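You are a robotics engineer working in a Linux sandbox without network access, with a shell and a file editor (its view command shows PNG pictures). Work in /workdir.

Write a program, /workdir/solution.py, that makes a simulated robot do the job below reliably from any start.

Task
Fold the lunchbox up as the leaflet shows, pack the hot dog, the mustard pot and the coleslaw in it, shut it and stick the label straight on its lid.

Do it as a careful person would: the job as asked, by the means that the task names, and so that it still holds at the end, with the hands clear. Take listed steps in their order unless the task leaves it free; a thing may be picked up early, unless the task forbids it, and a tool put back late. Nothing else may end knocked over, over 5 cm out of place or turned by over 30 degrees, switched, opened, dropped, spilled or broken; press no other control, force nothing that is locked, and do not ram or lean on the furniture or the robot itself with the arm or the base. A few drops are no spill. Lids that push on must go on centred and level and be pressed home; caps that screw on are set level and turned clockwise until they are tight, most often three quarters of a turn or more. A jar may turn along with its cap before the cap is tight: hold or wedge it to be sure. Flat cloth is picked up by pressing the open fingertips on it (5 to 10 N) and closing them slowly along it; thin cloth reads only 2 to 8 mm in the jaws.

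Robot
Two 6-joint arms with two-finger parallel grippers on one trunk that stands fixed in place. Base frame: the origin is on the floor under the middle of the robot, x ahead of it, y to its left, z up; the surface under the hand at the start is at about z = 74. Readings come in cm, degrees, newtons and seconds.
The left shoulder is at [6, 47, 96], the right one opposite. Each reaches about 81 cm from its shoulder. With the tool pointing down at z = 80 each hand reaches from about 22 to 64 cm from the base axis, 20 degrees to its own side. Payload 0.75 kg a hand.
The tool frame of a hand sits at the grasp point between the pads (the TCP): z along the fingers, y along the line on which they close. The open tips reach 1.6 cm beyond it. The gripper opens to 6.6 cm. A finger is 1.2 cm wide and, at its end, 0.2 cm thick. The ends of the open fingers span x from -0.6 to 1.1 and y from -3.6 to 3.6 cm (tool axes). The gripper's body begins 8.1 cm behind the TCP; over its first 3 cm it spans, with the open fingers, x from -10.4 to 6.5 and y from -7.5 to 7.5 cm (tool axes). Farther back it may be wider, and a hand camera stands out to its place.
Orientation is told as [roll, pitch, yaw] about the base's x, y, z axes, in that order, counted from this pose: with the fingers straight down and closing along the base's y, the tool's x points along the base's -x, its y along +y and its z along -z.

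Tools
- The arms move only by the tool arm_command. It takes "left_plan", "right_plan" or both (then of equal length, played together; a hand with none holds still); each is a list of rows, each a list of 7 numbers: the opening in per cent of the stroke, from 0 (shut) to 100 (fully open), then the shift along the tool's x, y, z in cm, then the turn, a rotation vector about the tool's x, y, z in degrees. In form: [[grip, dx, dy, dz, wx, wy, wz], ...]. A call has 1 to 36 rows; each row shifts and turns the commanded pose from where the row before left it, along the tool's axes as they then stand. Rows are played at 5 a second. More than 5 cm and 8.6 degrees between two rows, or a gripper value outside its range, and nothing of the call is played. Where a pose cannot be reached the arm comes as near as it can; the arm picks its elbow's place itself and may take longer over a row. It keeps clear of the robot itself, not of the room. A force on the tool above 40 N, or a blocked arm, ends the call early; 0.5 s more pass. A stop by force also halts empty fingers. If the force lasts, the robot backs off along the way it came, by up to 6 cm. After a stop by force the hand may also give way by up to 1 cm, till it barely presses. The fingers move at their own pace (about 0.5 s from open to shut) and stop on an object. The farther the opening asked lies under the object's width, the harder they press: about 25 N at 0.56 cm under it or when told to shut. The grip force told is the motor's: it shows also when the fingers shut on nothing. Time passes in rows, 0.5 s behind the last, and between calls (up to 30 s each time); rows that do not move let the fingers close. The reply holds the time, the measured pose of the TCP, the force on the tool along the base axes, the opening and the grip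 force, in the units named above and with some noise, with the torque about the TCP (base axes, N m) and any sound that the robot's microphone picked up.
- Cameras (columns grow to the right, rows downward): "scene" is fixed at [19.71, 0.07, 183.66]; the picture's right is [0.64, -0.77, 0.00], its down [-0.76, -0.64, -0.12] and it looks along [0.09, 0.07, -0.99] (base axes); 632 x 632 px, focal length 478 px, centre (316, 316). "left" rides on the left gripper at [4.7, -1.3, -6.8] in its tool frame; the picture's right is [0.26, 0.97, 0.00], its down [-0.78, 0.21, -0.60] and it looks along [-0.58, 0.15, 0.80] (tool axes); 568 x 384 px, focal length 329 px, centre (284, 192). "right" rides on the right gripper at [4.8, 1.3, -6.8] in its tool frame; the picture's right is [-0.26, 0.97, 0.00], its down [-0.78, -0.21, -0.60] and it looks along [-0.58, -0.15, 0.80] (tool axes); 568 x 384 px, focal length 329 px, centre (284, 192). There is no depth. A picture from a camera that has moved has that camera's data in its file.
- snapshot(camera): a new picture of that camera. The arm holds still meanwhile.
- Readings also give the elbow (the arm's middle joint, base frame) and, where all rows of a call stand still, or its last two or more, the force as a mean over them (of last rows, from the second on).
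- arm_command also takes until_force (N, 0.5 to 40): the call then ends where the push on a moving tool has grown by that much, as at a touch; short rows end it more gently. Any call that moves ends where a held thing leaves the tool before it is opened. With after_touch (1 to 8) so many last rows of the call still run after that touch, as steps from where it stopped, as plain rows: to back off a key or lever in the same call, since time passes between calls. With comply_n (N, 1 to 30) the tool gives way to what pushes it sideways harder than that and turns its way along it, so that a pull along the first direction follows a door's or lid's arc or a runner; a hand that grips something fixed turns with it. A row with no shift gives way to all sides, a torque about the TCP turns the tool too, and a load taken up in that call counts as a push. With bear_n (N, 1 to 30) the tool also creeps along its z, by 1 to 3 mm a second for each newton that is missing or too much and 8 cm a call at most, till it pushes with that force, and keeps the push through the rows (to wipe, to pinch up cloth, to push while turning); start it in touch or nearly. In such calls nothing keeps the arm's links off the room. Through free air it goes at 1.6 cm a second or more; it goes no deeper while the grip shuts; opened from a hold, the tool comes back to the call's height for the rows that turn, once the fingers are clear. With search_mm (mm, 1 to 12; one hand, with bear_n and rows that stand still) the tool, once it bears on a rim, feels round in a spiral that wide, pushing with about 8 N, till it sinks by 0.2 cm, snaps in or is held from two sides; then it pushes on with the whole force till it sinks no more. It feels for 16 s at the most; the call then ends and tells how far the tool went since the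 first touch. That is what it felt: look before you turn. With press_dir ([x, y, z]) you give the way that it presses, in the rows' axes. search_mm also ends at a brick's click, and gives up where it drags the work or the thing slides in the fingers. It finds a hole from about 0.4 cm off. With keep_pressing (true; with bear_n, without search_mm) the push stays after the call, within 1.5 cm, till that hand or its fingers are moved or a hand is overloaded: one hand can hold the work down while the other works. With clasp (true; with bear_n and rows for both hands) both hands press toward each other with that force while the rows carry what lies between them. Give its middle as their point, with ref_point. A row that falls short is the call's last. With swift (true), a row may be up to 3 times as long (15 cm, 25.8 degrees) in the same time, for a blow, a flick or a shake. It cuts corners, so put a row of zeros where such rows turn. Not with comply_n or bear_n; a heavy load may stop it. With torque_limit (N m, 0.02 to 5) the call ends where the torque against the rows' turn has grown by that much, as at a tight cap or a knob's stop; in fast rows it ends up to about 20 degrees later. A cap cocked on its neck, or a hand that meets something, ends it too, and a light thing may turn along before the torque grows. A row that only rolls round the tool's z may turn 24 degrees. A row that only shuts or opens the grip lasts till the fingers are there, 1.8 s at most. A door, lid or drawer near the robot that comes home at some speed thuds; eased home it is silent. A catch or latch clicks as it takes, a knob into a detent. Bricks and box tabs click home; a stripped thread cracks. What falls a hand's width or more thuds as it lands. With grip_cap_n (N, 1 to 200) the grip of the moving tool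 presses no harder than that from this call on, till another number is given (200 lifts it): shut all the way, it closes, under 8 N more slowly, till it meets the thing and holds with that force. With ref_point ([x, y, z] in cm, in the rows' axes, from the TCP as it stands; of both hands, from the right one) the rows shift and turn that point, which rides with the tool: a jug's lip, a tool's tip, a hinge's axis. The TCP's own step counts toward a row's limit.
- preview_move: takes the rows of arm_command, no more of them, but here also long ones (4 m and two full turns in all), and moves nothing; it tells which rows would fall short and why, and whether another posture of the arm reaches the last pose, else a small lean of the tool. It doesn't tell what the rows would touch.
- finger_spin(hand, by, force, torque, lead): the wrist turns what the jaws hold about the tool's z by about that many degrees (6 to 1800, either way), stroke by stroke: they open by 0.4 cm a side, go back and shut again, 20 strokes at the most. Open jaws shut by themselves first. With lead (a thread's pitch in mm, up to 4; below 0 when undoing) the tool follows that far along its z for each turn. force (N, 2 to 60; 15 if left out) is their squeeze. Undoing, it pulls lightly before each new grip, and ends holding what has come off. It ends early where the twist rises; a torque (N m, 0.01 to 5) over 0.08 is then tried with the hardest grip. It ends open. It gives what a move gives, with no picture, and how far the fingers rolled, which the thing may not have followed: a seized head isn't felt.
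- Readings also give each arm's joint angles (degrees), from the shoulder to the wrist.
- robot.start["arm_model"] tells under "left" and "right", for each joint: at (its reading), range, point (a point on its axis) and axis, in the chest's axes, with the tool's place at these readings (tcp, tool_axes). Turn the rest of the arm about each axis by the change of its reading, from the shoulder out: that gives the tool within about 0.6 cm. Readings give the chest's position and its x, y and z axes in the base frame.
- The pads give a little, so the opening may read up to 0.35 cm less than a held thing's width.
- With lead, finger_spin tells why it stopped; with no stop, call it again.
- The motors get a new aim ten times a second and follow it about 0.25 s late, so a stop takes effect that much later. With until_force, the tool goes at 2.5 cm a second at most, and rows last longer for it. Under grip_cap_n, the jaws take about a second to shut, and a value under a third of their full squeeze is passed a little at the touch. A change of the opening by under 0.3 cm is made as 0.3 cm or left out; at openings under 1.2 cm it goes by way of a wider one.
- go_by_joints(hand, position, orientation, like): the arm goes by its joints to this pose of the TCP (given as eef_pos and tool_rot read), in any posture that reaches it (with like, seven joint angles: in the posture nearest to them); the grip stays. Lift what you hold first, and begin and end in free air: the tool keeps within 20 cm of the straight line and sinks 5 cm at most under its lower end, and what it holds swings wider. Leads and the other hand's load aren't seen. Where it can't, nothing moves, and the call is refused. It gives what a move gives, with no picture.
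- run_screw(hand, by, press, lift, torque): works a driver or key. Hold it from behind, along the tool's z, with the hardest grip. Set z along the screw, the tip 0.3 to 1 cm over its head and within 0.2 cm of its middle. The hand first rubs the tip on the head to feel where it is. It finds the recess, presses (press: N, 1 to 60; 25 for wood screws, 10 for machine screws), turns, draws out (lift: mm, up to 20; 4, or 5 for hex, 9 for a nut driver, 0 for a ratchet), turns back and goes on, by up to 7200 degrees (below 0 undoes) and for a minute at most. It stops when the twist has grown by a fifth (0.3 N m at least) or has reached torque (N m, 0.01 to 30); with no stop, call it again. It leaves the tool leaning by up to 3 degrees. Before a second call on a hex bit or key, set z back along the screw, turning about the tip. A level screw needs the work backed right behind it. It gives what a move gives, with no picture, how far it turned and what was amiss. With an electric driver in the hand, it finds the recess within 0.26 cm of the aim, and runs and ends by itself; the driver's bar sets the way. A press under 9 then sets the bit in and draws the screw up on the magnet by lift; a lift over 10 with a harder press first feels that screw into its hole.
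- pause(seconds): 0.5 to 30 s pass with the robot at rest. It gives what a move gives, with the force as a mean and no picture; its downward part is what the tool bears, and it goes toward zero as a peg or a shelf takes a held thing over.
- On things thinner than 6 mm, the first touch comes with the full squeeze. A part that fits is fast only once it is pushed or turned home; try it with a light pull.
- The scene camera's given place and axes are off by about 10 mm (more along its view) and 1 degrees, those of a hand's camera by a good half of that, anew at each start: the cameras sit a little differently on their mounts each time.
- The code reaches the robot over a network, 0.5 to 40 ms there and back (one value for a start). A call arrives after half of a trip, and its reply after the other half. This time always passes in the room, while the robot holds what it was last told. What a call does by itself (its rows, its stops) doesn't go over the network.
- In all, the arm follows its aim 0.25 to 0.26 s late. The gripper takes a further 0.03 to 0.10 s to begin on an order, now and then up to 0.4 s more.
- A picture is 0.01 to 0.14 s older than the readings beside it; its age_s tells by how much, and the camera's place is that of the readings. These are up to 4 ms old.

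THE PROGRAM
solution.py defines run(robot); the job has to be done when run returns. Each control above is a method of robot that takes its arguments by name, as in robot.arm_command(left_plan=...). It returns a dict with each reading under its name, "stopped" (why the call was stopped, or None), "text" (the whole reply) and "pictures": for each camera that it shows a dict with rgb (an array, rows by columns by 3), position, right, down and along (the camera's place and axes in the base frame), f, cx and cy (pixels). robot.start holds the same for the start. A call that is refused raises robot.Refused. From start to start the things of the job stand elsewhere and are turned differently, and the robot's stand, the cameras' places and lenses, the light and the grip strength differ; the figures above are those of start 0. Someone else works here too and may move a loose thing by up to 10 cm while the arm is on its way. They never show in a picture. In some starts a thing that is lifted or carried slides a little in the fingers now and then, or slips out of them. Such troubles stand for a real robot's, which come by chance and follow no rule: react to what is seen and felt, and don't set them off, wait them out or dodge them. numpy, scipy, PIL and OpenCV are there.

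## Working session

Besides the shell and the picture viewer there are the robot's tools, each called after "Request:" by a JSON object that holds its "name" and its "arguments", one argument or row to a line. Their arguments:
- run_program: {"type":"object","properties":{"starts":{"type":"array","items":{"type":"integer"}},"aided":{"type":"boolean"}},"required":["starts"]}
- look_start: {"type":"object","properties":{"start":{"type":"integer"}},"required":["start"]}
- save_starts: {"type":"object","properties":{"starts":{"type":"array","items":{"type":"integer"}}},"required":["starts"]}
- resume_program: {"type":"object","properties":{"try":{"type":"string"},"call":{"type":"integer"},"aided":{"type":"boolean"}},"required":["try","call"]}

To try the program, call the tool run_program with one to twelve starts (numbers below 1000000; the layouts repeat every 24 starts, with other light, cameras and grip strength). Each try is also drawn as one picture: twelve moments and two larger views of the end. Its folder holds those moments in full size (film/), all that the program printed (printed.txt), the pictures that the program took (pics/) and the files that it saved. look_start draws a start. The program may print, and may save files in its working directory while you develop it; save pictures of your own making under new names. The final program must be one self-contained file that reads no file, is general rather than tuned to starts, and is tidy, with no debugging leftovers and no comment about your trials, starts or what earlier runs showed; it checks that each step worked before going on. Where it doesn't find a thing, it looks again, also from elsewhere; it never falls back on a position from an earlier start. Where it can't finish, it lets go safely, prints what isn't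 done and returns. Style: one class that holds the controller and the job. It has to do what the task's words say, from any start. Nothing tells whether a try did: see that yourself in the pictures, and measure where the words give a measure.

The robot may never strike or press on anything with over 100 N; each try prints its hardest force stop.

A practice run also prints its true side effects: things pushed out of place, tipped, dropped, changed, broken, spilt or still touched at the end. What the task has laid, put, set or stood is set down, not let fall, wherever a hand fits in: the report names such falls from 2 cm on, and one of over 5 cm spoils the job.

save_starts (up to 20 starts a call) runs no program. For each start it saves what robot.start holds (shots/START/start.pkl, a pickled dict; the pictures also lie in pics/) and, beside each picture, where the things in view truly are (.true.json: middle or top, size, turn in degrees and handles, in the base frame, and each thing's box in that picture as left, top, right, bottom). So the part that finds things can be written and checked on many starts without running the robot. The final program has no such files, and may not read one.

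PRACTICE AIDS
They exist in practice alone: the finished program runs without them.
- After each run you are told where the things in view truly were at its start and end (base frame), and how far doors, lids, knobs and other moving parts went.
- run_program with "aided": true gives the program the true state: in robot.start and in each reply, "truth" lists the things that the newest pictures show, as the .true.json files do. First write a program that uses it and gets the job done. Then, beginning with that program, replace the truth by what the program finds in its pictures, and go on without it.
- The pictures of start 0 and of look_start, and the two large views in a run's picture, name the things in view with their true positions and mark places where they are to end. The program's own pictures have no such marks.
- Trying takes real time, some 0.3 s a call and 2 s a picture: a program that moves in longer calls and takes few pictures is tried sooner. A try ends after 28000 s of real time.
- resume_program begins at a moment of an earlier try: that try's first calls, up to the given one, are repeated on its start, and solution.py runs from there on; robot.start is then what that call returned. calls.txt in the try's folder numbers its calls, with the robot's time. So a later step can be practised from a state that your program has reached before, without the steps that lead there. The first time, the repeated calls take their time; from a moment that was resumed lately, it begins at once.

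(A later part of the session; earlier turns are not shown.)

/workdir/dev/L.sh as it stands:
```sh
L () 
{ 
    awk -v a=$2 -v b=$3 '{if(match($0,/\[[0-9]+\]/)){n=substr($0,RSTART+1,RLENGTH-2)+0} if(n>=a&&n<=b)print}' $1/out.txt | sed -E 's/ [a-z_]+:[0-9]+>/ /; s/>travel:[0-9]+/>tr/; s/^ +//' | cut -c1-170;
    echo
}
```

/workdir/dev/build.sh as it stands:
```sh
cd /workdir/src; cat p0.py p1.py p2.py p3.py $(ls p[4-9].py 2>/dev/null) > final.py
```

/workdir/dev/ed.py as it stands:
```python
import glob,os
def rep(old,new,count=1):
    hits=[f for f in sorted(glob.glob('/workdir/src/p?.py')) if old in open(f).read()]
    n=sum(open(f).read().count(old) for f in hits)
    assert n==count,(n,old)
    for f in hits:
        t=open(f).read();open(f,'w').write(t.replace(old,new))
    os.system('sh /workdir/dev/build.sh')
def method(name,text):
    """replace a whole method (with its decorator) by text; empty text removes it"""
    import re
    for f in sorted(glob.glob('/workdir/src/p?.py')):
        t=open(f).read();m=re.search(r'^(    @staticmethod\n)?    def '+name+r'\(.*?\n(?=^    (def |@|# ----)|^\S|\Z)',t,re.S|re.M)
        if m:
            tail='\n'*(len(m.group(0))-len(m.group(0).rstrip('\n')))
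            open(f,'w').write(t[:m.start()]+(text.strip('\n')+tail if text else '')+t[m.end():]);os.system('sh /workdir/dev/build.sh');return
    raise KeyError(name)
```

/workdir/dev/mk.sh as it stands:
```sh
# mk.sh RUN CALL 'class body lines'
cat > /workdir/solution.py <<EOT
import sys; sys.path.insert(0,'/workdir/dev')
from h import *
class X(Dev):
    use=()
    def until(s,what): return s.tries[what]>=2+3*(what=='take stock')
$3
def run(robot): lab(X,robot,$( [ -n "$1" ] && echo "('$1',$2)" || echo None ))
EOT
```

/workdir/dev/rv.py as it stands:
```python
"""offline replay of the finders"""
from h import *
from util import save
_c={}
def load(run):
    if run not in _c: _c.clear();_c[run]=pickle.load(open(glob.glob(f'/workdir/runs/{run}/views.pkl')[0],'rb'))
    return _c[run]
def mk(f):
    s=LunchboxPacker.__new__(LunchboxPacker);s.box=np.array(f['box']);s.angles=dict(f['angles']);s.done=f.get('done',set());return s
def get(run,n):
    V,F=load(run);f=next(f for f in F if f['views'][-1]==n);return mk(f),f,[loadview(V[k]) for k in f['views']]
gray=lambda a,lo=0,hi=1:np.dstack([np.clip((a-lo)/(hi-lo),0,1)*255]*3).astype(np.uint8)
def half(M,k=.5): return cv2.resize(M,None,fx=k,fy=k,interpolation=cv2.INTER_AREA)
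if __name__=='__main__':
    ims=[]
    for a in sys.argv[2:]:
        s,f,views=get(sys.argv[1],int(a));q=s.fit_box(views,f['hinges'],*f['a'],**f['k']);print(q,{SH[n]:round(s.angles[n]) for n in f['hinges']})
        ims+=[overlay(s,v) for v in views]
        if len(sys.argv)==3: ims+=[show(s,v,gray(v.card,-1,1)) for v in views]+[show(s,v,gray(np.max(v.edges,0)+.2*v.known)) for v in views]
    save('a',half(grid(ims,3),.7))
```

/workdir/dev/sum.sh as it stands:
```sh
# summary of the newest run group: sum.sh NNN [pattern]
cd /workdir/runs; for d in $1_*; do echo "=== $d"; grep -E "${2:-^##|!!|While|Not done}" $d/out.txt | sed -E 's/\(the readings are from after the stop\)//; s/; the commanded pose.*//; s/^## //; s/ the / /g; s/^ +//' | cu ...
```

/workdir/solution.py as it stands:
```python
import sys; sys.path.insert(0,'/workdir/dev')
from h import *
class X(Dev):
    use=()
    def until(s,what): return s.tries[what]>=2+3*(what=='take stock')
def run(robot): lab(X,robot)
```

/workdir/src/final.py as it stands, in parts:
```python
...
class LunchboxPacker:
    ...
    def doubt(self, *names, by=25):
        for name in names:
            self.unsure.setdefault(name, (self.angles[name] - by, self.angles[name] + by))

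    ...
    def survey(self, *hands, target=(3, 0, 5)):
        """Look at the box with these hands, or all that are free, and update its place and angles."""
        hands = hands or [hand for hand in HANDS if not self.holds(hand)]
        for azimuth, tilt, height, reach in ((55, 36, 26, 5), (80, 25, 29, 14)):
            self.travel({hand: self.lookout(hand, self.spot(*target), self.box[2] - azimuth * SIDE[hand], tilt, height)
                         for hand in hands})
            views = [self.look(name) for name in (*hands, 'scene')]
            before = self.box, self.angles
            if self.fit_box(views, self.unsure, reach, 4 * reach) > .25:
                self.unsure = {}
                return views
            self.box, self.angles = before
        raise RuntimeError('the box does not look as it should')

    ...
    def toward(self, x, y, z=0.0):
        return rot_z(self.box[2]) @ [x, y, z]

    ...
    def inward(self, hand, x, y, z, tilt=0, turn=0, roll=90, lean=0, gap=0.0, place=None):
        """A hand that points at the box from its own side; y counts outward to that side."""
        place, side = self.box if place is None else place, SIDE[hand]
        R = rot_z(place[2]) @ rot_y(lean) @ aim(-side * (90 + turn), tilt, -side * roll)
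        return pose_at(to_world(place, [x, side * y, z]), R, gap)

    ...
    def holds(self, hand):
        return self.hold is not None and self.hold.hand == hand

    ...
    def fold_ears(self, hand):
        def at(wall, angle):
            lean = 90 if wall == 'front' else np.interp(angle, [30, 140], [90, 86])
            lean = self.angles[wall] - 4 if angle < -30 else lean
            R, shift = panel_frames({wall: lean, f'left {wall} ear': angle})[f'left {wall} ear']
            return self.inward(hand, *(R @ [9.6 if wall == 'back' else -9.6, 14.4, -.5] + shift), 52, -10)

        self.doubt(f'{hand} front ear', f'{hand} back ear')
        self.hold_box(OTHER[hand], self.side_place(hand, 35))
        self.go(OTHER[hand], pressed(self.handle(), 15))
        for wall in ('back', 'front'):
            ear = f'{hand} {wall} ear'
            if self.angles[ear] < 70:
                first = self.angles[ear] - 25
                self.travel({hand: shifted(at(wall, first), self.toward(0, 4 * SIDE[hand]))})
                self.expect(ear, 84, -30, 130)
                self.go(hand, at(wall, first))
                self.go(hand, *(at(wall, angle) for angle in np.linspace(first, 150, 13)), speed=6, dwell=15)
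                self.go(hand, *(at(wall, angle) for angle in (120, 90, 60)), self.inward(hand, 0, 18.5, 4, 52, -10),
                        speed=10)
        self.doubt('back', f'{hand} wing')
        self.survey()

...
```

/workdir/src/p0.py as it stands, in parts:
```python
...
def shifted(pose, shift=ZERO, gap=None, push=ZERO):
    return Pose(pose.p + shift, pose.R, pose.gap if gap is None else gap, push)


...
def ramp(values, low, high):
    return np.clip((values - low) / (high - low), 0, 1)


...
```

Request:
{"name": "run_program", "arguments": {
  "starts": [0,3,9,12,15,20],
  "aided": true
}}

```text
start 0: the program ran to its end; ended at 936 s after 505 calls; force stops 0; side effects: none; picture: runs/112_start0/film.png
truly, at the start (base frame, cm): lunchbox middle [26.1, 6.1, 74.1], turned -83.0 degrees; hot dog middle [31.0, 35.3, 75.8], turned 3.0 degrees; lunchbox inside top [26.4, 6.2, 74.3], turned -83.0 degrees; mustard pot middle [48.5, 33.3, 75.3], turned -110.0 degrees; coleslaw middle [57.0, 35.2, 75.7], turned 39.0 degrees; label middle [28.7, -30.3, 81.5], turned -61.0 degrees; lunchbox left lid wing middle [43.6, 19.9, 74.1], turned to 0.0 degrees (shut 90.0, open 0.0); lunchbox left back ear middle [33.9, 20.0, 74.1], turned to 0.0 degrees (shut 90.0, open 0.0); lunchbox left inner wall middle [23.6, 26.4, 74.1], turned to 0.0 degrees (shut 90.0, open 0.0); lunchbox left wall top middle [24.0, 23.0, 74.1], turned to 0.0 degrees (shut 90.0, open 0.0); lunchbox left outer wall middle [24.4, 19.5, 74.1], turned to 0.0 degrees (shut 90.0, open 0.0); lunchbox right outer wall middle [27.7, -7.3, 74.1], turned to 0.0 degrees (shut 90.0, open 0.0); lunchbox right wall top middle [28.1, -10.7, 74.1], turned to 0.0 degrees (shut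 90.0, open 0.0); lunchbox right back ear middle [36.9, -5.5, 74.1], turned to 0.0 degrees (shut 90.0, open 0.0); lunchbox lid middle [44.9, 8.4, 74.1], turned to -0.0 degrees (shut 90.0, open 0.0); lunchbox back wall middle [35.6, 7.3, 74.1], turned to -0.0 degrees (shut 90.0, open 0.0)
truly, at the end (base frame, cm): label middle [37.5, 3.1, 80.4], turned -91.0 degrees; label feeder middle [30.9, -29.0, 77.7], turned -61.0 degrees; thumb nut middle [25.0, -54.5, 74.8], turned 180.0 degrees; pink runner stone middle [35.0, -56.0, 74.9], turned -90.0 degrees; thumb nut middle [25.0, -60.5, 74.8], turned 180.0 degrees; crank arm middle [43.1, -60.7, 76.8], turned -90.0 degrees; grey bed stone middle [35.0, -65.0, 74.9], turned -90.0 degrees; catch cup middle [26.0, -68.0, 76.7], turned -90.0 degrees; mill bridge middle [48.5, -61.5, 76.4], turned -90.0 degrees; parts rest middle [46.5, -61.5, 74.8], turned -90.0 degrees; lunchbox left wall top middle [38.2, 15.6, 80.5], turned to 83.0 degrees (shut 90.0, open 0.0); lunchbox left outer wall middle [38.2, 15.9, 77.3], turned to 89.6 degrees (shut 90.0, open 0.0); lunchbox left inner wall middle [38.2, 15.2, 77.4], turned to 96.3 degrees (shut 90.0, open 0.0); lunchbox left lid wing middle [38.2, 14.7, 77.9], turned to 91.8 degrees (shut 90.0, open 0.0); lunchbox lid middle [38.0, 5.5, 80.2], turned to 91.4 degrees (shut 90.0, open 0.0); lunchbox front wall middle [31.5, 5.7, 77.3], turned to 89.3 degrees (shut 90.0, open 0.0)
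truly, parts that move: lunchbox left lid wing turns from 90 (shut) to 0 (open) degrees: 0 at the start, -26.8 to 154.2 on the way, 91.8 at the end; lunchbox left back ear turns from 90 (shut) to 0 (open) degrees: 0 at the start, -32.5 to 142.6 on the way, 89.6 at the end; lunchbox left inner wall turns from 90 (shut) to 0 (open) degrees: 0 at the start, 0 to 109.5 on the way, 96.3 at the end; lunchbox left wall top turns from 90 (shut) to 0 (open) degrees: 0 at the start, 0 to 99.2 on the way, 83 at the end; lunchbox left outer wall turns from 90 (shut) to 0 (open) degrees: 0 at the start, 0 to 90.4 on the way, 89.6 at the end; lunchbox right outer wall turns from 90 (shut) to 0 (open) degrees: 0 at the start, 0 to 90.4 on the way, 89.6 at the end; lunchbox right wall top turns from 90 (shut) to 0 (open) degrees: 0 at the start, 0 to 99.5 on the way, 83 at the end; lunchbox right back ear turns from 90 (shut) to 0 (open) degrees: 0 at the start, -32.3 to 146.3 on the way, 89.6 at the end

start 3: the program ran to its end; ended at 948 s after 515 calls; force stops 0; side effects: none; picture: runs/112_start3/film.png
truly, at the start (base frame, cm): lunchbox middle [28.3, 5.2, 74.1], turned -124.0 degrees; hot dog middle [30.7, 41.2, 75.8], turned -117.0 degrees; lunchbox inside top [28.7, 5.0, 74.3], turned -124.0 degrees; mustard pot middle [53.9, 36.6, 75.3], turned -120.0 degrees; coleslaw middle [63.8, 28.5, 75.7], turned 70.0 degrees; label middle [34.1, -27.2, 81.5], turned -83.0 degrees; lunchbox back wall middle [36.3, -0.1, 74.1], turned to -0.0 degrees (shut 90.0, open 0.0); lunchbox lid middle [44.1, -5.2, 74.1], turned to -0.0 degrees (shut 90.0, open 0.0); lunchbox right back ear middle [29.1, -10.7, 74.1], turned to 0.0 degrees (shut 90.0, open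 0.0); lunchbox right lid wing middle [37.8, -14.9, 74.1], turned to 0.0 degrees (shut 90.0, open 0.0); lunchbox right outer wall middle [20.9, -6.0, 74.1], turned to 0.0 degrees (shut 90.0, open 0.0); lunchbox left back ear middle [43.3, 10.7, 74.1], turned to 0.0 degrees (shut 90.0, open 0.0); lunchbox right wall top middle [18.9, -8.9, 74.1], turned to 0.0 degrees (shut 90.0, open 0.0); lunchbox left lid wing middle [50.6, 4.3, 74.1], turned to 0.0 degrees (shut 90.0, open 0.0); lunchbox tuck flap middle [51.6, -10.2, 74.1], turned to -0.0 degrees (shut 90.0, open 0.0); label feeder middle [36.7, -26.9, 77.7], turned -83.0 degrees
truly, at the end (base frame, cm): label middle [38.3, 3.8, 80.4], turned -90.0 degrees; thumb nut middle [25.0, -54.5, 74.8], turned 180.0 degrees; pink runner stone middle [35.0, -56.0, 74.9], turned -90.0 degrees; label feeder middle [36.7, -26.9, 77.7], turned -83.0 degrees; thumb nut middle [25.0, -60.5, 74.8], turned 180.0 degrees; crank arm middle [43.1, -60.7, 76.8], turned -90.0 degrees; grey bed stone middle [35.0, -65.0, 74.9], turned -90.0 degrees; mill bridge middle [48.5, -61.5, 76.4], turned -90.0 degrees; parts rest middle [46.5, -61.5, 74.8], turned -90.0 degrees; lunchbox left wall top middle [38.2, 16.0, 80.5], turned to 83.7 degrees (shut 90.0, open 0.0); lunchbox left outer wall middle [38.2, 16.3, 77.3], turned to 89.6 degrees (shut 90.0, open 0.0); lunchbox left inner wall middle [38.2, 15.6, 77.4], turned to 95.6 degrees (shut 90.0, open 0.0); lunchbox left lid wing middle [38.3, 15.2, 77.9], turned to 89.6 degrees (shut 90.0, open 0.0); lunchbox lid middle [38.3, 6.0, 80.2], turned to 91.5 degrees (shut 90.0, open 0.0); lunchbox front wall middle [31.7, 6.0, 77.3], turned to 89.4 degrees (shut 90.0, open 0.0); lunchbox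 tuck flap middle [32.1, 6.0, 77.2], turned to 88.1 degrees (shut 90.0, open 0.0)
truly, parts that move: lunchbox back wall turns from 90 (shut) to 0 (open) degrees: -0 at the start, -0 to 152.9 on the way, 90.7 at the end; lunchbox lid turns from 90 (shut) to 0 (open) degrees: -0 at the start, -4 to 91.5 on the way, 91.5 at the end; lunchbox right back ear turns from 90 (shut) to 0 (open) degrees: 0 at the start, -47.9 to 146.8 on the way, 89.6 at the end; lunchbox right lid wing turns from 90 (shut) to 0 (open) degrees: 0 at the start, -11.8 to 155.4 on the way, 92.5 at the end; lunchbox right outer wall turns from 90 (shut) to 0 (open) degrees: 0 at the start, 0 to 90.4 on the way, 89.6 at the end; lunchbox left back ear turns from 90 (shut) to 0 (open) degrees: 0 at the start, -47.9 to 147.8 on the way, 89.6 at the end; lunchbox right wall top turns from 90 (shut) to 0 (open) degrees: 0 at the start, 0 to 99.7 on the way, 83.1 at the end; lunchbox left lid wing turns from 90 (shut) to 0 (open) degrees: 0 at the start, -28.8 to 156.6 on the way, 89.6 at the end

start 9: the program ran to its end; ended at 893 s after 465 calls; force stops 0; side effects: none; picture: runs/112_start9/film.png
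truly, at the start (base frame, cm): lunchbox middle [26.6, 25.8, 74.2], turned -107.0 degrees; hot dog middle [30.6, 52.0, 76.0], turned -82.0 degrees; lunchbox inside top [27.0, 25.7, 74.3], turned -107.0 degrees; mustard pot middle [47.1, 52.2, 75.3], turned 165.0 degrees; coleslaw middle [58.3, 38.2, 75.7], turned -162.0 degrees; label middle [29.4, -25.2, 81.5], turned -94.0 degrees; lunchbox right back ear middle [32.0, 10.8, 74.2], turned to -0.0 degrees (shut 90.0, open 0.0); lunchbox right inner wall middle [20.8, 6.2, 74.2], turned to -0.0 degrees (shut 90.0, open 0.0); lunchbox right wall top middle [21.8, 9.5, 74.2], turned to -0.0 degrees (shut 90.0, open 0.0); lunchbox right outer wall middle [22.8, 12.9, 74.2], turned to 0.0 degrees (shut 90.0, open 0.0); lunchbox right lid wing middle [41.6, 9.3, 74.2], turned to 0.0 degrees (shut 90.0, open 0.0); lunchbox left inner wall middle [32.5, 45.4, 74.1], turned to -0.0 degrees (shut 90.0, open 0.0); lunchbox left wall top middle [31.5, 42.1, 74.2], turned to -0.0 degrees (shut 90.0, open 0.0); lunchbox left outer wall middle [30.5, 38.7, 74.2], turned to 0.0 degrees (shut 90.0, open 0.0); lunchbox left back ear middle [39.3, 35.4, 74.2], turned to 0.0 degrees (shut 90.0, open 0.0); lunchbox back wall middle [35.8, 23.1, 74.2], turned to -0.0 degrees (shut 90.0, open 0.0)
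truly, at the end (base frame, cm): label middle [38.8, 4.5, 80.4], turned -88.0 degrees; pink runner stone middle [35.0, -46.0, 74.9], turned -90.0 degrees; crank arm middle [43.1, -50.7, 76.8], turned -90.0 degrees; grey bed stone middle [35.0, -55.0, 74.9], turned -90.0 degrees; label feeder middle [32.0, -25.4, 77.7], turned -94.0 degrees; mill bridge middle [48.5, -51.5, 76.4], turned -90.0 degrees; parts rest middle [46.5, -51.5, 74.8], turned -90.0 degrees; lunchbox left wall top middle [38.7, 16.8, 80.5], turned to 81.7 degrees (shut 90.0, open 0.0); lunchbox left outer wall middle [38.7, 17.1, 77.3], turned to 89.6 degrees (shut 90.0, open 0.0); lunchbox left inner wall middle [38.7, 16.4, 77.4], turned to 97.6 degrees (shut 90.0, open 0.0); lunchbox left lid wing middle [38.7, 15.8, 77.9], turned to 93.9 degrees (shut 90.0, open 0.0); iron mill base middle [39.0, -75.0, 79.4], turned -90.0 degrees; lunchbox lid middle [38.8, 6.8, 80.2], turned to 91.5 degrees (shut 90.0, open 0.0); lunchbox front wall middle [32.2, 6.8, 77.3], turned to 89.4 degrees (shut 90.0, open 0.0); lunchbox tuck flap middle [32.6, 6.8, 77.2], turned to 88.1 degrees (shut 90.0, open 0.0)
truly, parts that move: lunchbox right back ear turns from 90 (shut) to 0 (open) degrees: -0 at the start, -33.7 to 144 on the way, 89.6 at the end; lunchbox right inner wall turns from 90 (shut) to 0 (open) degrees: -0 at the start, -0 to 109.4 on the way, 98.3 at the end; lunchbox right wall top turns from 90 (shut) to 0 (open) degrees: -0 at the start, -0 to 99.8 on the way, 80.9 at the end; lunchbox right outer wall turns from 90 (shut) to 0 (open) degrees: 0 at the start, 0 to 90.4 on the way, 89.6 at the end; lunchbox right lid wing turns from 90 (shut) to 0 (open) degrees: 0 at the start, -14 to 154.2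 on the way, 91 at the end; lunchbox left inner wall turns from 90 (shut) to 0 (open) degrees: -0 at the start, -0 to 110.7 on the way, 97.6 at the end; lunchbox left wall top turns from 90 (shut) to 0 (open) degrees: -0 at the start, -0 to 98.8 on the way, 81.7 at the end; lunchbox left outer wall turns from 90 (shut) to 0 (open) degrees: 0 at the start, 0 to 90.4 on the way, 89.6 at the end

start 12: the program ran to its end; ended at 919 s after 478 calls; force stops 0; side effects: none; picture: runs/112_start12/film.png
truly, at the start (base frame, cm): lunchbox middle [28.7, 6.3, 74.1], turned -84.0 degrees; hot dog middle [27.1, 40.9, 75.8], turned 69.0 degrees; lunchbox inside top [29.1, 6.3, 74.3], turned -84.0 degrees; mustard pot middle [56.1, 29.2, 75.3], turned -51.0 degrees; coleslaw middle [43.0, 29.4, 75.7], turned -177.0 degrees; label middle [45.4, -36.0, 81.5], turned -54.0 degrees; lunchbox right outer wall middle [30.2, -7.1, 74.1], turned to 0.0 degrees (shut 90.0, open 0.0); lunchbox right wall top middle [30.6, -10.6, 74.1], turned to 0.0 degrees (shut 90.0, open 0.0); lunchbox right front ear middle [20.8, -7.5, 74.1], turned to -0.0 degrees (shut 90.0, open 0.0); lunchbox right back ear middle [39.5, -5.5, 74.1], turned to 0.0 degrees (shut 90.0, open 0.0); lunchbox right inner wall middle [31.0, -14.0, 74.1], turned to 0.0 degrees (shut 90.0, open 0.0); lunchbox front wall middle [19.2, 5.2, 74.1], turned to 0.0 degrees (shut 90.0, open 0.0); lunchbox back wall middle [38.2, 7.3, 74.1], turned to -0.0 degrees (shut 90.0, open 0.0); lunchbox right lid wing middle [48.9, -3.1, 74.1], turned to 0.0 degrees (shut 90.0, open 0.0); lunchbox lid middle [47.6, 8.4, 74.1], turned to -0.0 degrees (shut 90.0, open 0.0); lunchbox left lid wing middle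 [46.4, 19.8, 74.1], turned to 0.0 degrees (shut 90.0, open 0.0)
truly, at the end (base frame, cm): label middle [37.6, 4.3, 80.4], turned -82.0 degrees; thumb nut middle [25.0, -54.5, 74.8], turned 180.0 degrees; pink runner stone middle [35.0, -56.0, 74.9], turned -90.0 degrees; label feeder middle [47.5, -34.4, 77.7], turned -54.0 degrees; crank arm middle [43.1, -60.7, 76.8], turned -90.0 degrees; grey bed stone middle [35.0, -65.0, 74.9], turned -90.0 degrees; lunchbox left wall top middle [37.7, 15.8, 80.5], turned to 83.6 degrees (shut 90.0, open 0.0); mill bridge middle [48.5, -61.5, 76.4], turned -90.0 degrees; parts rest middle [46.5, -61.5, 74.8], turned -90.0 degrees; lunchbox left outer wall middle [37.7, 16.1, 77.3], turned to 89.6 degrees (shut 90.0, open 0.0); lunchbox left inner wall middle [37.7, 15.4, 77.4], turned to 95.7 degrees (shut 90.0, open 0.0); lunchbox left lid wing middle [37.8, 14.8, 77.9], turned to 92.6 degrees (shut 90.0, open 0.0); lunchbox lid middle [37.8, 5.7, 80.2], turned to 91.5 degrees (shut 90.0, open 0.0); lunchbox front wall middle [31.3, 5.7, 77.3], turned to 89.2 degrees (shut 90.0, open 0.0); lunchbox tuck flap middle [31.6, 5.7, 77.2], turned to 88.0 degrees (shut 90.0, open 0.0); lunchbox right wall top middle [37.8, -4.3, 80.5], turned to 82.8 degrees (shut 90.0, open 0.0)
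truly, parts that move: lunchbox right outer wall turns from 90 (shut) to 0 (open) degrees: 0 at the start, 0 to 90.4 on the way, 89.6 at the end; lunchbox right wall top turns from 90 (shut) to 0 (open) degrees: 0 at the start, 0 to 99.7 on the way, 82.8 at the end; lunchbox right front ear turns from 90 (shut) to 0 (open) degrees: -0 at the start, -27.8 to 151.1 on the way, 89.6 at the end; lunchbox right back ear turns from 90 (shut) to 0 (open) degrees: 0 at the start, -57.9 to 149.3 on the way, 89.6 at the end; lunchbox right inner wall turns from 90 (shut) to 0 (open) degrees: 0 at the start, 0 to 109.8 on the way, 96.5 at the end; lunchbox front wall turns from 90 (shut) to 0 (open) degrees: 0 at the start, 0 to 148.3 on the way, 89.2 at the end; lunchbox back wall turns from 90 (shut) to 0 (open) degrees: -0 at the start, -0.1 to 155.8 on the way, 90.6 at the end; lunchbox right lid wing turns from 90 (shut) to 0 (open) degrees: 0 at the start, -10.7 to 157.4 on the way, 93.8 at the end

start 15: the program ran to its end; ended at 839 s after 467 calls; force stops 1, the hardest at 40 N; side effects: none; picture: runs/112_start15/film.png
truly, at the start (base frame, cm): lunchbox middle [29.8, 9.7, 74.1], turned -56.0 degrees; hot dog middle [26.7, 40.1, 75.8], turned -116.0 degrees; lunchbox inside top [30.1, 9.9, 74.3], turned -56.0 degrees; mustard pot middle [48.3, 29.7, 75.6], turned -90.0 degrees; coleslaw middle [44.7, 42.7, 75.7], turned 111.0 degrees; label middle [27.6, -27.0, 81.5], turned -103.0 degrees; lunchbox right front ear middle [29.2, -6.2, 74.1], turned to -0.0 degrees (shut 90.0, open 0.0); lunchbox right outer wall middle [37.4, -1.5, 74.1], turned to -0.0 degrees (shut 90.0, open 0.0); lunchbox front wall middle [21.9, 4.3, 74.1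], turned to 0.0 degrees (shut 90.0, open 0.0); lunchbox right wall top middle [39.3, -4.3, 74.1], turned to -0.0 degrees (shut 90.0, open 0.0); lunchbox right inner wall middle [41.3, -7.2, 74.2], turned to -0.0 degrees (shut 90.0, open 0.0); lunchbox right back ear middle [44.8, 4.4, 74.2], turned to 0.0 degrees (shut 90.0, open 0.0); lunchbox back wall middle [37.7, 15.1, 74.1], turned to 0.0 degrees (shut 90.0, open 0.0); lunchbox left lid wing middle [39.1, 30.0, 74.1], turned to 0.0 degrees (shut 90.0, open 0.0); lunchbox left outer wall middle [22.2, 20.9, 74.1], turned to 0.0 degrees (shut 90.0, open 0.0); label feeder middle [30.1, -27.5, 77.7], turned -103.0 degrees
truly, at the end (base frame, cm): lunchbox middle [38.0, 6.5, 74.1], turned -90.0 degrees; label middle [27.6, -27.0, 81.5], turned -103.0 degrees; lunchbox left wall top middle [38.0, 16.5, 80.5], turned to 81.8 degrees (shut 90.0, open 0.0); lunchbox right wall top middle [38.0, -3.5, 80.5], turned to 85.2 degrees (shut 90.0, open 0.0); lunchbox left lid wing middle [38.0, 15.6, 77.9], turned to 94.0 degrees (shut 90.0, open 0.0); lunchbox left inner wall middle [38.0, 16.2, 77.4], turned to 97.5 degrees (shut 90.0, open 0.0); lunchbox left outer wall middle [38.0, 16.9, 77.3], turned to 89.6 degrees (shut 90.0, open 0.0); lunchbox right lid wing middle [38.0, -2.6, 77.9], turned to 93.1 degrees (shut 90.0, open 0.0); lunchbox right outer wall middle [38.0, -3.8, 77.3], turned to 89.6 degrees (shut 90.0, open 0.0); lunchbox right inner wall middle [38.0, -3.1, 77.4], turned to 94.1 degrees (shut 90.0, open 0.0); lunchbox lid middle [38.1, 6.5, 80.2], turned to 90.9 degrees (shut 90.0, open 0.0); lunchbox front wall middle [31.6, 6.5, 77.3], turned to 89.2 degrees (shut 90.0, open 0.0); lunchbox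 tuck flap middle [31.9, 6.5, 77.2], turned to 88.7 degrees (shut 90.0, open 0.0); lunchbox back wall middle [44.4, 6.5, 77.3], turned to 91.2 degrees (shut 90.0, open 0.0); label feeder middle [30.1, -27.5, 77.7], turned -103.0 degrees; lunchbox leaflet middle [71.6, 0.5, 88.3], turned -92.0 degrees
truly, parts that move: lunchbox right front ear turns from 90 (shut) to 0 (open) degrees: -0 at the start, -8.4 to 147.5 on the way, 89.6 at the end; lunchbox right outer wall turns from 90 (shut) to 0 (open) degrees: -0 at the start, -0 to 90.4 on the way, 89.6 at the end; lunchbox front wall turns from 90 (shut) to 0 (open) degrees: 0 at the start, 0 to 140.8 on the way, 89.2 at the end; lunchbox right wall top turns from 90 (shut) to 0 (open) degrees: -0 at the start, -0 to 99.5 on the way, 85.2 at the end; lunchbox right inner wall turns from 90 (shut) to 0 (open) degrees: -0 at the start, -0 to 109.3 on the way, 94.1 at the end; lunchbox right back ear turns from 90 (shut) to 0 (open) degrees: 0 at the start, -53.4 to 146.3 on the way, 89.6 at the end; lunchbox back wall turns from 90 (shut) to 0 (open) degrees: 0 at the start, -0.1 to 154.5 on the way, 91.2 at the end; lunchbox left lid wing turns from 90 (shut) to 0 (open) degrees: 0 at the start, -27.7 to 157.7 on the way, 94 at the end

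start 20: the program ran to its end; ended at 331 s after 175 calls; force stops 0; side effects: lunch box front is still touched; picture: runs/112_start20/film.png
truly, at the start (base frame, cm): lunchbox middle [26.5, 2.8, 74.1], turned -96.0 degrees; hot dog middle [32.2, 37.6, 75.8], turned 149.0 degrees; lunchbox inside top [26.9, 2.7, 74.3], turned -96.0 degrees; mustard pot middle [56.5, 33.5, 75.3], turned 33.0 degrees; coleslaw middle [48.8, 46.2, 75.7], turned -162.0 degrees; label middle [36.8, -27.8, 81.5], turned -66.0 degrees; lunchbox back wall middle [36.1, 1.8, 74.1], turned to -0.0 degrees (shut 90.0, open 0.0); lunchbox right outer wall middle [25.2, -10.7, 74.1], turned to 0.0 degrees (shut 90.0, open 0.0); lunchbox front wall middle [17.1, 3.7, 74.1], turned to 0.0 degrees (shut 90.0, open 0.0); lunchbox right back ear middle [34.6, -11.0, 74.1], turned to 0.0 degrees (shut 90.0, open 0.0); lunchbox right wall top middle [24.8, -14.2, 74.1], turned to 0.0 degrees (shut 90.0, open 0.0); lunchbox left outer wall middle [27.9, 16.2, 74.1], turned to 0.0 degrees (shut 90.0, open 0.0); lunchbox lid middle [45.4, 0.9, 74.1], turned to -0.0 degrees (shut 90.0, open 0.0); lunchbox left back ear middle [37.2, 14.6, 74.1], turned to 0.0 degrees (shut 90.0, open 0.0); lunchbox right inner wall middle [24.5, -17.6, 74.1], turned to 0.0 degrees (shut 90.0, open 0.0); lunchbox right lid wing middle [44.4, -10.6, 74.1], turned to 0.0 degrees (shut 90.0, open 0.0)
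truly, at the end (base frame, cm): lunchbox middle [37.8, 17.2, 74.2], turned -87.0 degrees; hot dog middle [38.3, 46.4, 75.8], turned -179.0 degrees; lunchbox inside top [38.2, 17.2, 74.3], turned -87.0 degrees; mustard pot middle [57.4, 46.6, 75.3], turned 34.0 degrees; coleslaw middle [49.2, 46.2, 75.7], turned -165.0 degrees; label middle [36.8, -27.8, 81.5], turned -66.0 degrees; lunchbox front wall middle [31.4, 16.9, 77.3], turned to 89.4 degrees (shut 90.0, open 0.0); lunchbox left front ear middle [30.1, 29.6, 77.2], turned to -12.2 degrees (shut 90.0, open 0.0); lunchbox left outer wall middle [37.1, 30.7, 74.2], turned to 0.8 degrees (shut 90.0, open 0.0); lunchbox back wall middle [44.3, 17.5, 77.3], turned to 88.6 degrees (shut 90.0, open 0.0); lunchbox left wall top middle [37.0, 34.1, 74.2], turned to 0.1 degrees (shut 90.0, open 0.0); lunchbox lid middle [44.3, 17.5, 86.7], turned to 1.7 degrees (shut 90.0, open 0.0); lunchbox left lid wing middle [43.4, 29.0, 86.8], turned to 9.3 degrees (shut 90.0, open 0.0); lunchbox left back ear middle [44.5, 30.3, 77.2], turned to -16.6 degrees (shut 90.0, open 0.0); lunchbox right front ear middle [30.7, 4.3, 77.2], turned to -26.2 degrees (shut 90.0, open 0.0); lunchbox left inner wall middle [36.8, 37.6, 74.3], turned to -0.0 degrees (shut 90.0, open 0.0)
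truly, parts that move: lunchbox back wall turns from 90 (shut) to 0 (open) degrees: -0 at the start, -0.2 to 149.3 on the way, 88.6 at the end; lunchbox right outer wall turns from 90 (shut) to 0 (open) degrees: 0 at the start, -1.3 to 3.3 on the way, 0 at the end; lunchbox front wall turns from 90 (shut) to 0 (open) degrees: 0 at the start, 0 to 148.3 on the way, 89.4 at the end; lunchbox right back ear turns from 90 (shut) to 0 (open) degrees: 0 at the start, -33.3 to 27.9 on the way, 9.9 at the end; lunchbox right wall top turns from 90 (shut) to 0 (open) degrees: 0 at the start, 0 to 1.2 on the way, 0.5 at the end; lunchbox left outer wall turns from 90 (shut) to 0 (open) degrees: 0 at the start, 0 to 2.8 on the way, 0.8 at the end; lunchbox lid turns from 90 (shut) to 0 (open) degrees: -0 at the start, -0.2 to 15.6 on the way, 1.7 at the end; lunchbox left back ear turns from 90 (shut) to 0 (open) degrees: 0 at the start, -33.5 to 0 on the way, -16.6 at the end
```

```bash
cd /workdir; sh dev/sum.sh 112
```

```text
=== 112_start0
[0] 0s find blank;[30] 47s make room;[87] 122s raise back wall;[134] 238s raise front wall;[147] 273s fold right ears;[168] 324s fold left ears;[193] 373s lock left side;!! heard: click, click;[223] 434s lock right side;!! heard: click, click;[264] 516s pack hot dog;[299] 575s pack coleslaw;While trying to pack coleslaw: coleslaw is not in fingers;[317] 601s take stock;[325] 614s pack coleslaw;[348] 645s pack mustard pot;While trying to pack mustard pot: mustard pot is not in box;[371] 680s take stock;[379] 694s pack mustard pot;[396] 708s fold right wing;[413] 754s fold left wing;[434] 801s fold tuck flap;[446] 823s shut lid;!! stopped in row 4 (left hand): held thing left tool;[468] 856s lay label on lid;[488] 898s press label on;[501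] 928s let go;end [505] 936s real 1458s;
=== 112_start12
[0] 0s find blank;[30] 46s make room;While trying to make room: coleslaw is not in fingers;[52] 81s take stock;[60] 90s make room;[104] 148s raise back wall;[151] 263s raise front wall;[165] 301s fold right ears;[185] 347s fold left ears;[211] 398s lock left side;!! stopped in row 13 (left hand): held thing left tool;!! heard: click, click;[243] 459s lock right side;!! stopped in row 11 (right hand): held thing left tool;!! heard: click, click;[287] 540s pack hot dog;[322] 599s pack coleslaw;[346] 636s pack mustard pot;[369] 673s fold right wing;[386] 717s fold left wing;[407] 764s fold tuck flap;[419] 786s shut lid;[438] 816s lay label on lid;[461] 878s press label on;[474] 912s let go;end [478] 919s real 1461s;
=== 112_start15
[0] 0s find blank;[30] 45s make room;[119] 152s raise back wall;[159] 259s raise front wall;!! stopped in row 12 (right hand): force on tool passed its limit at 40 N ;While trying to raise front wall: stopped in row 12 (right hand): force on tool passed its limit at 40 N ;[165] 276s take stock;[173] 291s fold right ears;[193] 335s fold left ears;[218] 384s lock left side;!! heard: click, click;[247] 443s lock right side;!! heard: click, click;[288] 525s pack hot dog;[323] 584s pack coleslaw;[347] 621s pack mustard pot;[370] 658s fold right wing;[387] 702s fold left wing;[408] 748s fold tuck flap;[420] 770s shut lid;[439] 800s lay label on lid;!! right hand out of reach, approached as far as arm can: row 2 (row 2: arm would meet robot's body; short by 0.5 cm and 0.0 degrees);While trying to lay label on lid: out of reach;[445] 809s take stock;[453] 820s lay label on lid;!! right hand out of reach, approached as far as arm can: row 2 (row 2: arm would meet robot's body; short by 0.7 cm and 0.0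 degrees);While trying to lay label on lid: out of reach;[459] 828s take stock;[467] 839s lay label on lid;end [467] 839s real 1378s;
=== 112_start20
[0] 0s find blank;[30] 45s make room;[76] 104s raise back wall;[123] 218s raise front wall;[136] 253s fold right ears;While trying to fold right ears: box does not look as it should;[146] 271s take stock;[155] 287s fold right ears;[175] 330s fold right ears;end [175] 330s real 485s;
=== 112_start3
[0] 0s find blank;[30] 45s make room;[119] 159s raise back wall;[166] 274s raise front wall;[179] 310s fold right ears;[200] 360s fold left ears;[226] 412s lock left side;!! heard: click, click;[255] 470s lock right side;!! stopped in row 11 (right hand): held thing left tool;!! stopped (right hand): held thing left tool;!! heard: click, click;[299] 554s pack hot dog;!! stopped in row 1 (left hand): held thing left tool;While trying to pack hot dog: hot dog is not in fingers;[325] 589s take stock;[334] 603s pack hot dog;[362] 652s pack coleslaw;[386] 692s pack mustard pot;[409] 726s fold right wing;[426] 770s fold left wing;[447] 818s fold tuck flap;[459] 840s shut lid;[478] 870s lay label on lid;[498] 911s press label on;[511] 940s let go;end [515] 948s real 1584s;
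=== 112_start9
[0] 0s find blank;[30] 44s make room;[87] 129s raise back wall;[134] 244s raise front wall;[147] 280s fold right ears;[168] 330s fold left ears;[193] 380s lock left side;!! heard: click, click;[225] 446s lock right side;!! stopped in row 11 (right hand): held thing left tool;!! heard: click, click;[272] 537s pack hot dog;[307] 597s pack coleslaw;[331] 633s pack mustard pot;[354] 666s fold right wing;[371] 710s fold left wing;[394] 760s fold tuck flap;[406] 782s shut lid;!! stopped in row 4 (left hand): held thing left tool;[428] 816s lay label on lid;[448] 856s press label on;[461] 886s let go;end [465] 893s real 1540s;
```

```bash
cd /workdir/runs; . ../dev/L.sh; L 112_start20 132 175 | grep -v "take_stock\|^\[1[46][0-9]\] .*survey"; L 112_start12 442 462 | cut -c1-120
```

```text
[132] 249.2 fold_front:1332 R(2.1 -11.4 1.7) e(1 -1 -1) F(6 7 -8) g0.00
[133] 253.3 survey:931>tr L(-6.0 12.7 26.3) e(-1 0 3) F(10 -3 -1) g6.40 R(-8.5 -16.8 33.5) e(1 0 5) F(3 3 -3) g6.57
* fit[136] q0.38 true(39.6 9.7 -9.9) err(0.1 -0.2 0.1) F=88 lFE=-12
## [136] 253s fold the right ears
[137] 260.5 hold_box:1355>tr L(-6.5 3.9 9.1) e(1 -1 1) F(-7 6 3) g4.88
[138] 261.8 hold_box:1356 L(-6.3 4.0 4.1) e(1 0 1) F(-7 6 4) g4.88
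[139] 263.7 hold_box:1357>pinch:1043>grip:491 L(-6.1 4.0 4.1) e(3 -0 1) F(-4 2 3) g0.20
[140] 266.2 hold_box:1359>shift_box:1369 L(-6.5 4.1 4.1) e(-1 1 1) F(2 -2 6) g0.20
* fit[143] q0.25 true(37.8 16.6 0.4) err(0.3 -0.3 0.1) rFE=-12
* fit[146] q0.24 true(37.8 16.6 0.4) err(0.3 -0.1 -0.0) rFE=-12
While trying to fold the right ears: the box does not look as it should
## [146] 271s take stock
* fit[155] q0.30 true(37.8 16.6 0.3) err(0.2 -0.0 0.2) rFE=-12 rBE=-17
## [155] 287s fold the right ears
[156] 291.1 hold_box:1355>tr L(-6.6 4.1 9.0) e(-2 1 -0) F(3 -1 4) g5.02
[157] 292.4 hold_box:1356 L(-6.6 4.2 4.1) e(-2 2 1) F(2 -1 5) g5.02
[158] 294.0 hold_box:1357>pinch:1043>grip:491 L(-6.6 4.2 4.0) e(-2 2 -0) F(2 -1 5) g0.20
[159] 294.7 hold_box:1360>survey:931>tr R(-5.5 -12.6 26.0) e(1 0 0) F(-9 -14 -6) g6.57
* fit[161] q0.28 true(37.7 16.6 0.7) err(0.3 -0.1 -0.5) rFE=-12
[162] 296.5 fold_ears:1394 L(-6.5 4.2 4.0) e(-1 2 -0) F(-2 4 24) g0.20
[163] 300.4 travel:596 R(10.4 -16.8 3.2) e(3 1 2) F(-9 -7 5) g0.00
[164] 301.4 fold_ears:1401 R(10.2 -12.9 2.9) e(1 -0 -1) F(-8 -8 6) g0.00
[165] 309.1 fold_ears:1402 R(7.0 -8.6 3.5) e(30 -22 -1) F(-0 -22 8) g0.00
[166] 310.5 fold_ears:1402 R(7.0 -8.6 3.5) e(30 -22 -1) F(0 -21 7) g0.00
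[167] 313.0 fold_ears:1403 R(-0.1 -18.5 4.0) e(-1 0 -0) F(8 8 -7) g0.00
[168] 314.7 travel:596 R(-9.6 -17.2 3.3) e(3 -2 1) F(-4 -8 6) g0.00
[169] 315.6 fold_ears:1401 R(-9.9 -13.2 2.9) e(-1 -2 -2) F(-4 -8 5) g0.00
[170] 323.4 fold_ears:1402 R(-3.6 -6.3 3.3) e(2 2 -1) F(-3 -9 5) g0.00
[171] 324.7 fold_ears:1402 R(-3.5 -6.2 3.3) e(2 2 -1) F(-2 -5 5) g0.00
[172] 327.4 fold_ears:1403 R(-0.2 -18.5 4.0) e(-2 -0 -0) F(7 8 -8) g0.00
[173] 330.5 survey:931>tr R(-5.7 -12.9 26.1) e(-0 -2 1) F(0 0 -6) g6.60
* fit[175] q0.46 true(37.9 17.0 2.4) err(0.2 -0.3 -0.0) B=89 rFE=-26
## [175] 330s fold the right ears
## end [175] 330s real 485s

* label[442] (45.8 -35.8 35.6) err(0.7 0.2 -0.4)
[443] 823.9 take_label:1715>tr R(5.3 -44.0 12.8) e(-1 -0 1) F(11 -3 -5) g6.57
[444] 825.2 take_label:1716 R(5.3 -44.0 8.7) e(-1 -1 0) F(2 -0 5) g6.57
[445] 831.1 take_label:1717 R(6.0 -43.6 9.1) e(4 2 4) F(6 -0 8) g0.00
[446] 834.8 take_label:1719 R(10.2 -40.6 19.5) e(0 -2 1) F(-1 0 -6) g0.00
[447] 835.6 survey:931>tr L(-5.7 12.5 25.9) e(-2 0 -1) F(9 -9 1) g6.60
* fit[449] q0.38 true(37.8 5.9 -1.3) err(0.0 -0.0 0.2) Lid~88(+6) T~92(-11)
[450] 838.5 travel:596 L(-0.0 22.2 14.3) e(-0 2 -0) F(-0 -1 5) g3.51
[451] 846.3 lay_label:1738 R(8.4 -39.6 10.9) e(4 -4 4) F(-10 -5 6) g0.00
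[452] 854.0 lay_label:1738 R(13.5 -29.6 13.1) e(2 2 3) F(-5 -4 3) g0.00
[453] 861.9 lay_label:1738 R(5.8 -7.5 18.4) e(0 1 1) F(-6 -8 1) g0.00
[454] 864.6 lay_label:1738 R(0.2 -2.1 16.2) e(1 -1 2) F(2 1 3) g0.00
[455] 866.3 lay_label:1740 R(0.1 -2.1 14.2) e(0 -1 1) F(2 2 3) g0.00
[456] 869.4 lay_label:1741 R(-3.5 -2.1 8.1) e(0 -1 -0) F(1 1 6) g0.00
[457] 871.7 pin:1039>tr L(4.0 -2.1 8.0) e(2 -1 2) F(-14 15 -0) g3.51
[458] 872.8 pin:1040 L(4.0 -2.2 6.8) e(2 -2 5) F(10 -9 18) g3.51
[459] 874.1 lay_label:1743 R(-2.7 -2.2 8.8) e(2 -2 -1) F(-1 -1 -8) g1.95
[460] 876.6 lay_label:1744 R(-5.7 -2.2 10.0) e(2 -2 -2) F(5 12 -8) g1.95
[461] 877.8 lay_label:1746 L(3.6 -2.0 12.3) e(-2 0 -0) F(1 -1 -6) g3.51 R(-5.9 -2.0 16.1) e(0 0 0) F(-1 -2 -7) g1.95
## [461] 878s press the label on
[462] 881.7 label_on_lid:1727>survey:931>tr L(-5.4 12.7 25.9) e(2 -0 -1) F(9 -6 1) g6.57 R(-5.7 -12.5 26.0) e(1 -2 -0) F
```

```bash
cd /workdir/dev; python3 rv.py 112_start20 161
```

```text
0.27555669067187255 {'rFE': -15, 'rBE': -18}
```

View /workdir/v/a.png

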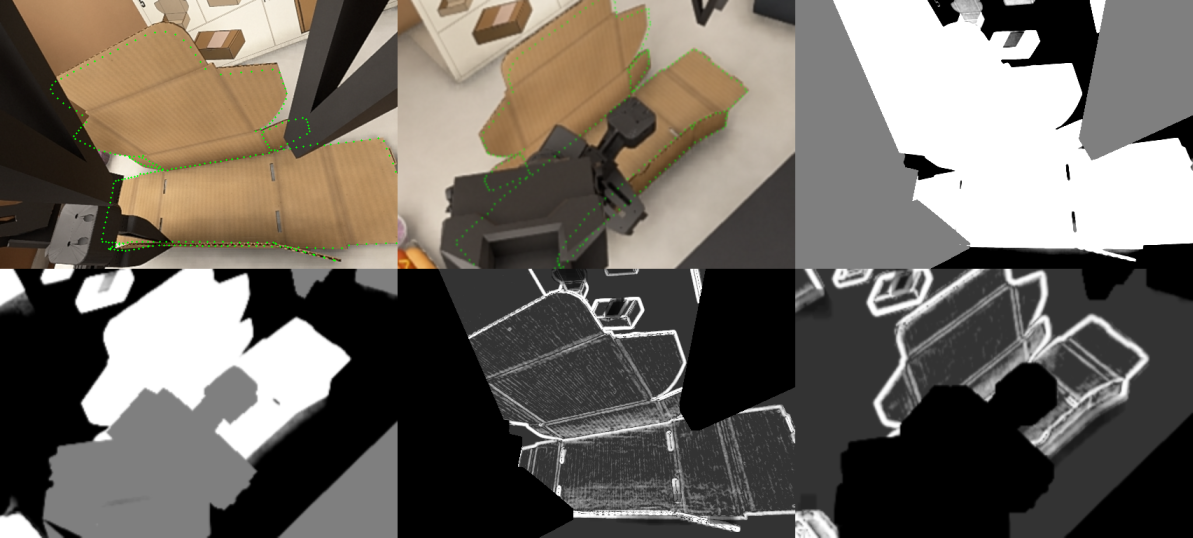

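```bash
cd /workdir/dev; python3 - <<'EOF'
from ed import *
rep("""            return self.inward(hand, *(R @ [9.6 if wall == 'back' else -9.6, 14.4, -.5] + shift), 52, -10)
""","""            pose = self.inward(hand, *(R @ [9.6 if wall == 'back' else -9.6, 14.4, -.5] + shift), 52, -10)
            return shifted(pose, push=force * self.toward(*(R[:, 2] * [1, SIDE[hand], 0])))
""")
rep("def at(wall, angle):","def at(wall, angle, force=0):")
rep("""                self.go(hand, *(at(wall, angle) for angle in np.linspace(first, 150, 13)), speed=6, dwell=15)
""","""                self.go(hand, *(at(wall, angle, 5 * ramp(angle, 150, 100)) for angle in np.linspace(first, 150, 13)[1:]),
                        speed=5, dwell=12)
""")
rep("""        hands = hands or [hand for hand in HANDS if not self.holds(hand)]
""","""        hands = hands or [hand for hand in HANDS if not self.holds(hand)]
        if self.angles['back'] > 30 and 'left side' not in self.done:
            self.doubt('back')
""")
EOF
sh mk.sh 112_start20 155 "    watch=('fold_ears',);cams=('scene',)
    def until(s,what): return s.tries[what]>=2 or 'left' in what"
```

```text
(no output)
```

Request:
{"name": "resume_program", "arguments": {
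  "try": "112_start20",
  "call": 155,
  "aided": true
}}

```text
start 20: the program ran to its end; ended at 345 s after 85 calls; force stops 0; side effects: lunch box front is still touched; picture: runs/113_start20/film.png
truly, at the start (base frame, cm): lunchbox middle [26.5, 2.8, 74.1], turned -96.0 degrees; hot dog middle [32.2, 37.6, 75.8], turned 149.0 degrees; lunchbox inside top [26.9, 2.7, 74.3], turned -96.0 degrees; mustard pot middle [56.5, 33.5, 75.3], turned 33.0 degrees; coleslaw middle [48.8, 46.2, 75.7], turned -162.0 degrees; label middle [36.8, -27.8, 81.5], turned -66.0 degrees; lunchbox back wall middle [36.1, 1.8, 74.1], turned to -0.0 degrees (shut 90.0, open 0.0); lunchbox right outer wall middle [25.2, -10.7, 74.1], turned to 0.0 degrees (shut 90.0, open 0.0); lunchbox front wall middle [17.1, 3.7, 74.1], turned to 0.0 degrees (shut 90.0, open 0.0); lunchbox right back ear middle [34.6, -11.0, 74.1], turned to 0.0 degrees (shut 90.0, open 0.0); lunchbox right wall top middle [24.8, -14.2, 74.1], turned to 0.0 degrees (shut 90.0, open 0.0); lunchbox left outer wall middle [27.9, 16.2, 74.1], turned to 0.0 degrees (shut 90.0, open 0.0); lunchbox lid middle [45.4, 0.9, 74.1], turned to -0.0 degrees (shut 90.0, open 0.0); lunchbox left back ear middle [37.2, 14.6, 74.1], turned to 0.0 degrees (shut 90.0, open 0.0); lunchbox right inner wall middle [24.5, -17.6, 74.1], turned to 0.0 degrees (shut 90.0, open 0.0); lunchbox right lid wing middle [44.4, -10.6, 74.1], turned to 0.0 degrees (shut 90.0, open 0.0)
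truly, at the end (base frame, cm): lunchbox middle [37.6, 16.7, 74.2], turned -89.0 degrees; hot dog middle [38.3, 46.4, 75.8], turned -179.0 degrees; lunchbox inside top [38.0, 16.7, 74.3], turned -89.0 degrees; mustard pot middle [57.4, 46.6, 75.3], turned 34.0 degrees; coleslaw middle [49.2, 46.2, 75.7], turned -165.0 degrees; label middle [36.8, -27.8, 81.5], turned -66.0 degrees; lunchbox front wall middle [31.1, 16.7, 77.3], turned to 89.6 degrees (shut 90.0, open 0.0); lunchbox left front ear middle [30.4, 29.4, 77.2], turned to -12.2 degrees (shut 90.0, open 0.0); lunchbox left outer wall middle [37.4, 30.2, 74.2], turned to 0.3 degrees (shut 90.0, open 0.0); lunchbox back wall middle [44.8, 16.8, 77.2], turned to 75.3 degrees (shut 90.0, open 0.0); lunchbox left wall top middle [37.4, 33.7, 74.2], turned to 0.1 degrees (shut 90.0, open 0.0); lunchbox right front ear middle [34.1, 6.3, 77.2], turned to 82.0 degrees (shut 90.0, open 0.0); lunchbox left back ear middle [45.4, 29.6, 76.9], turned to -16.6 degrees (shut 90.0, open 0.0); lunchbox left inner wall middle [37.3, 37.1, 74.2], turned to -0.0 degrees (shut 90.0, open 0.0); lunchbox lid middle [46.9, 16.8, 86.3], turned to 1.7 degrees (shut 90.0, open 0.0); lunchbox left lid wing middle [46.5, 28.4, 86.5], turned to 9.3 degrees (shut 90.0, open 0.0)
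truly, parts that move: lunchbox back wall turns from 90 (shut) to 0 (open) degrees: -0 at the start, -0.2 to 149.3 on the way, 75.3 at the end; lunchbox right outer wall turns from 90 (shut) to 0 (open) degrees: 0 at the start, 0 to 3.3 on the way, 0 at the end; lunchbox front wall turns from 90 (shut) to 0 (open) degrees: 0 at the start, 0 to 148.3 on the way, 89.6 at the end; lunchbox right back ear turns from 90 (shut) to 0 (open) degrees: 0 at the start, -33.3 to 141.8 on the way, 78.5 at the end; lunchbox right wall top turns from 90 (shut) to 0 (open) degrees: 0 at the start, 0 to 1.2 on the way, 0.5 at the end; lunchbox left outer wall turns from 90 (shut) to 0 (open) degrees: 0 at the start, 0 to 1.9 on the way, 0.3 at the end; lunchbox lid turns from 90 (shut) to 0 (open) degrees: -0 at the start, -0.2 to 15.6 on the way, 1.7 at the end; lunchbox left back ear turns from 90 (shut) to 0 (open) degrees: 0 at the start, -33.5 to 0 on the way, -16.6 at the end
```

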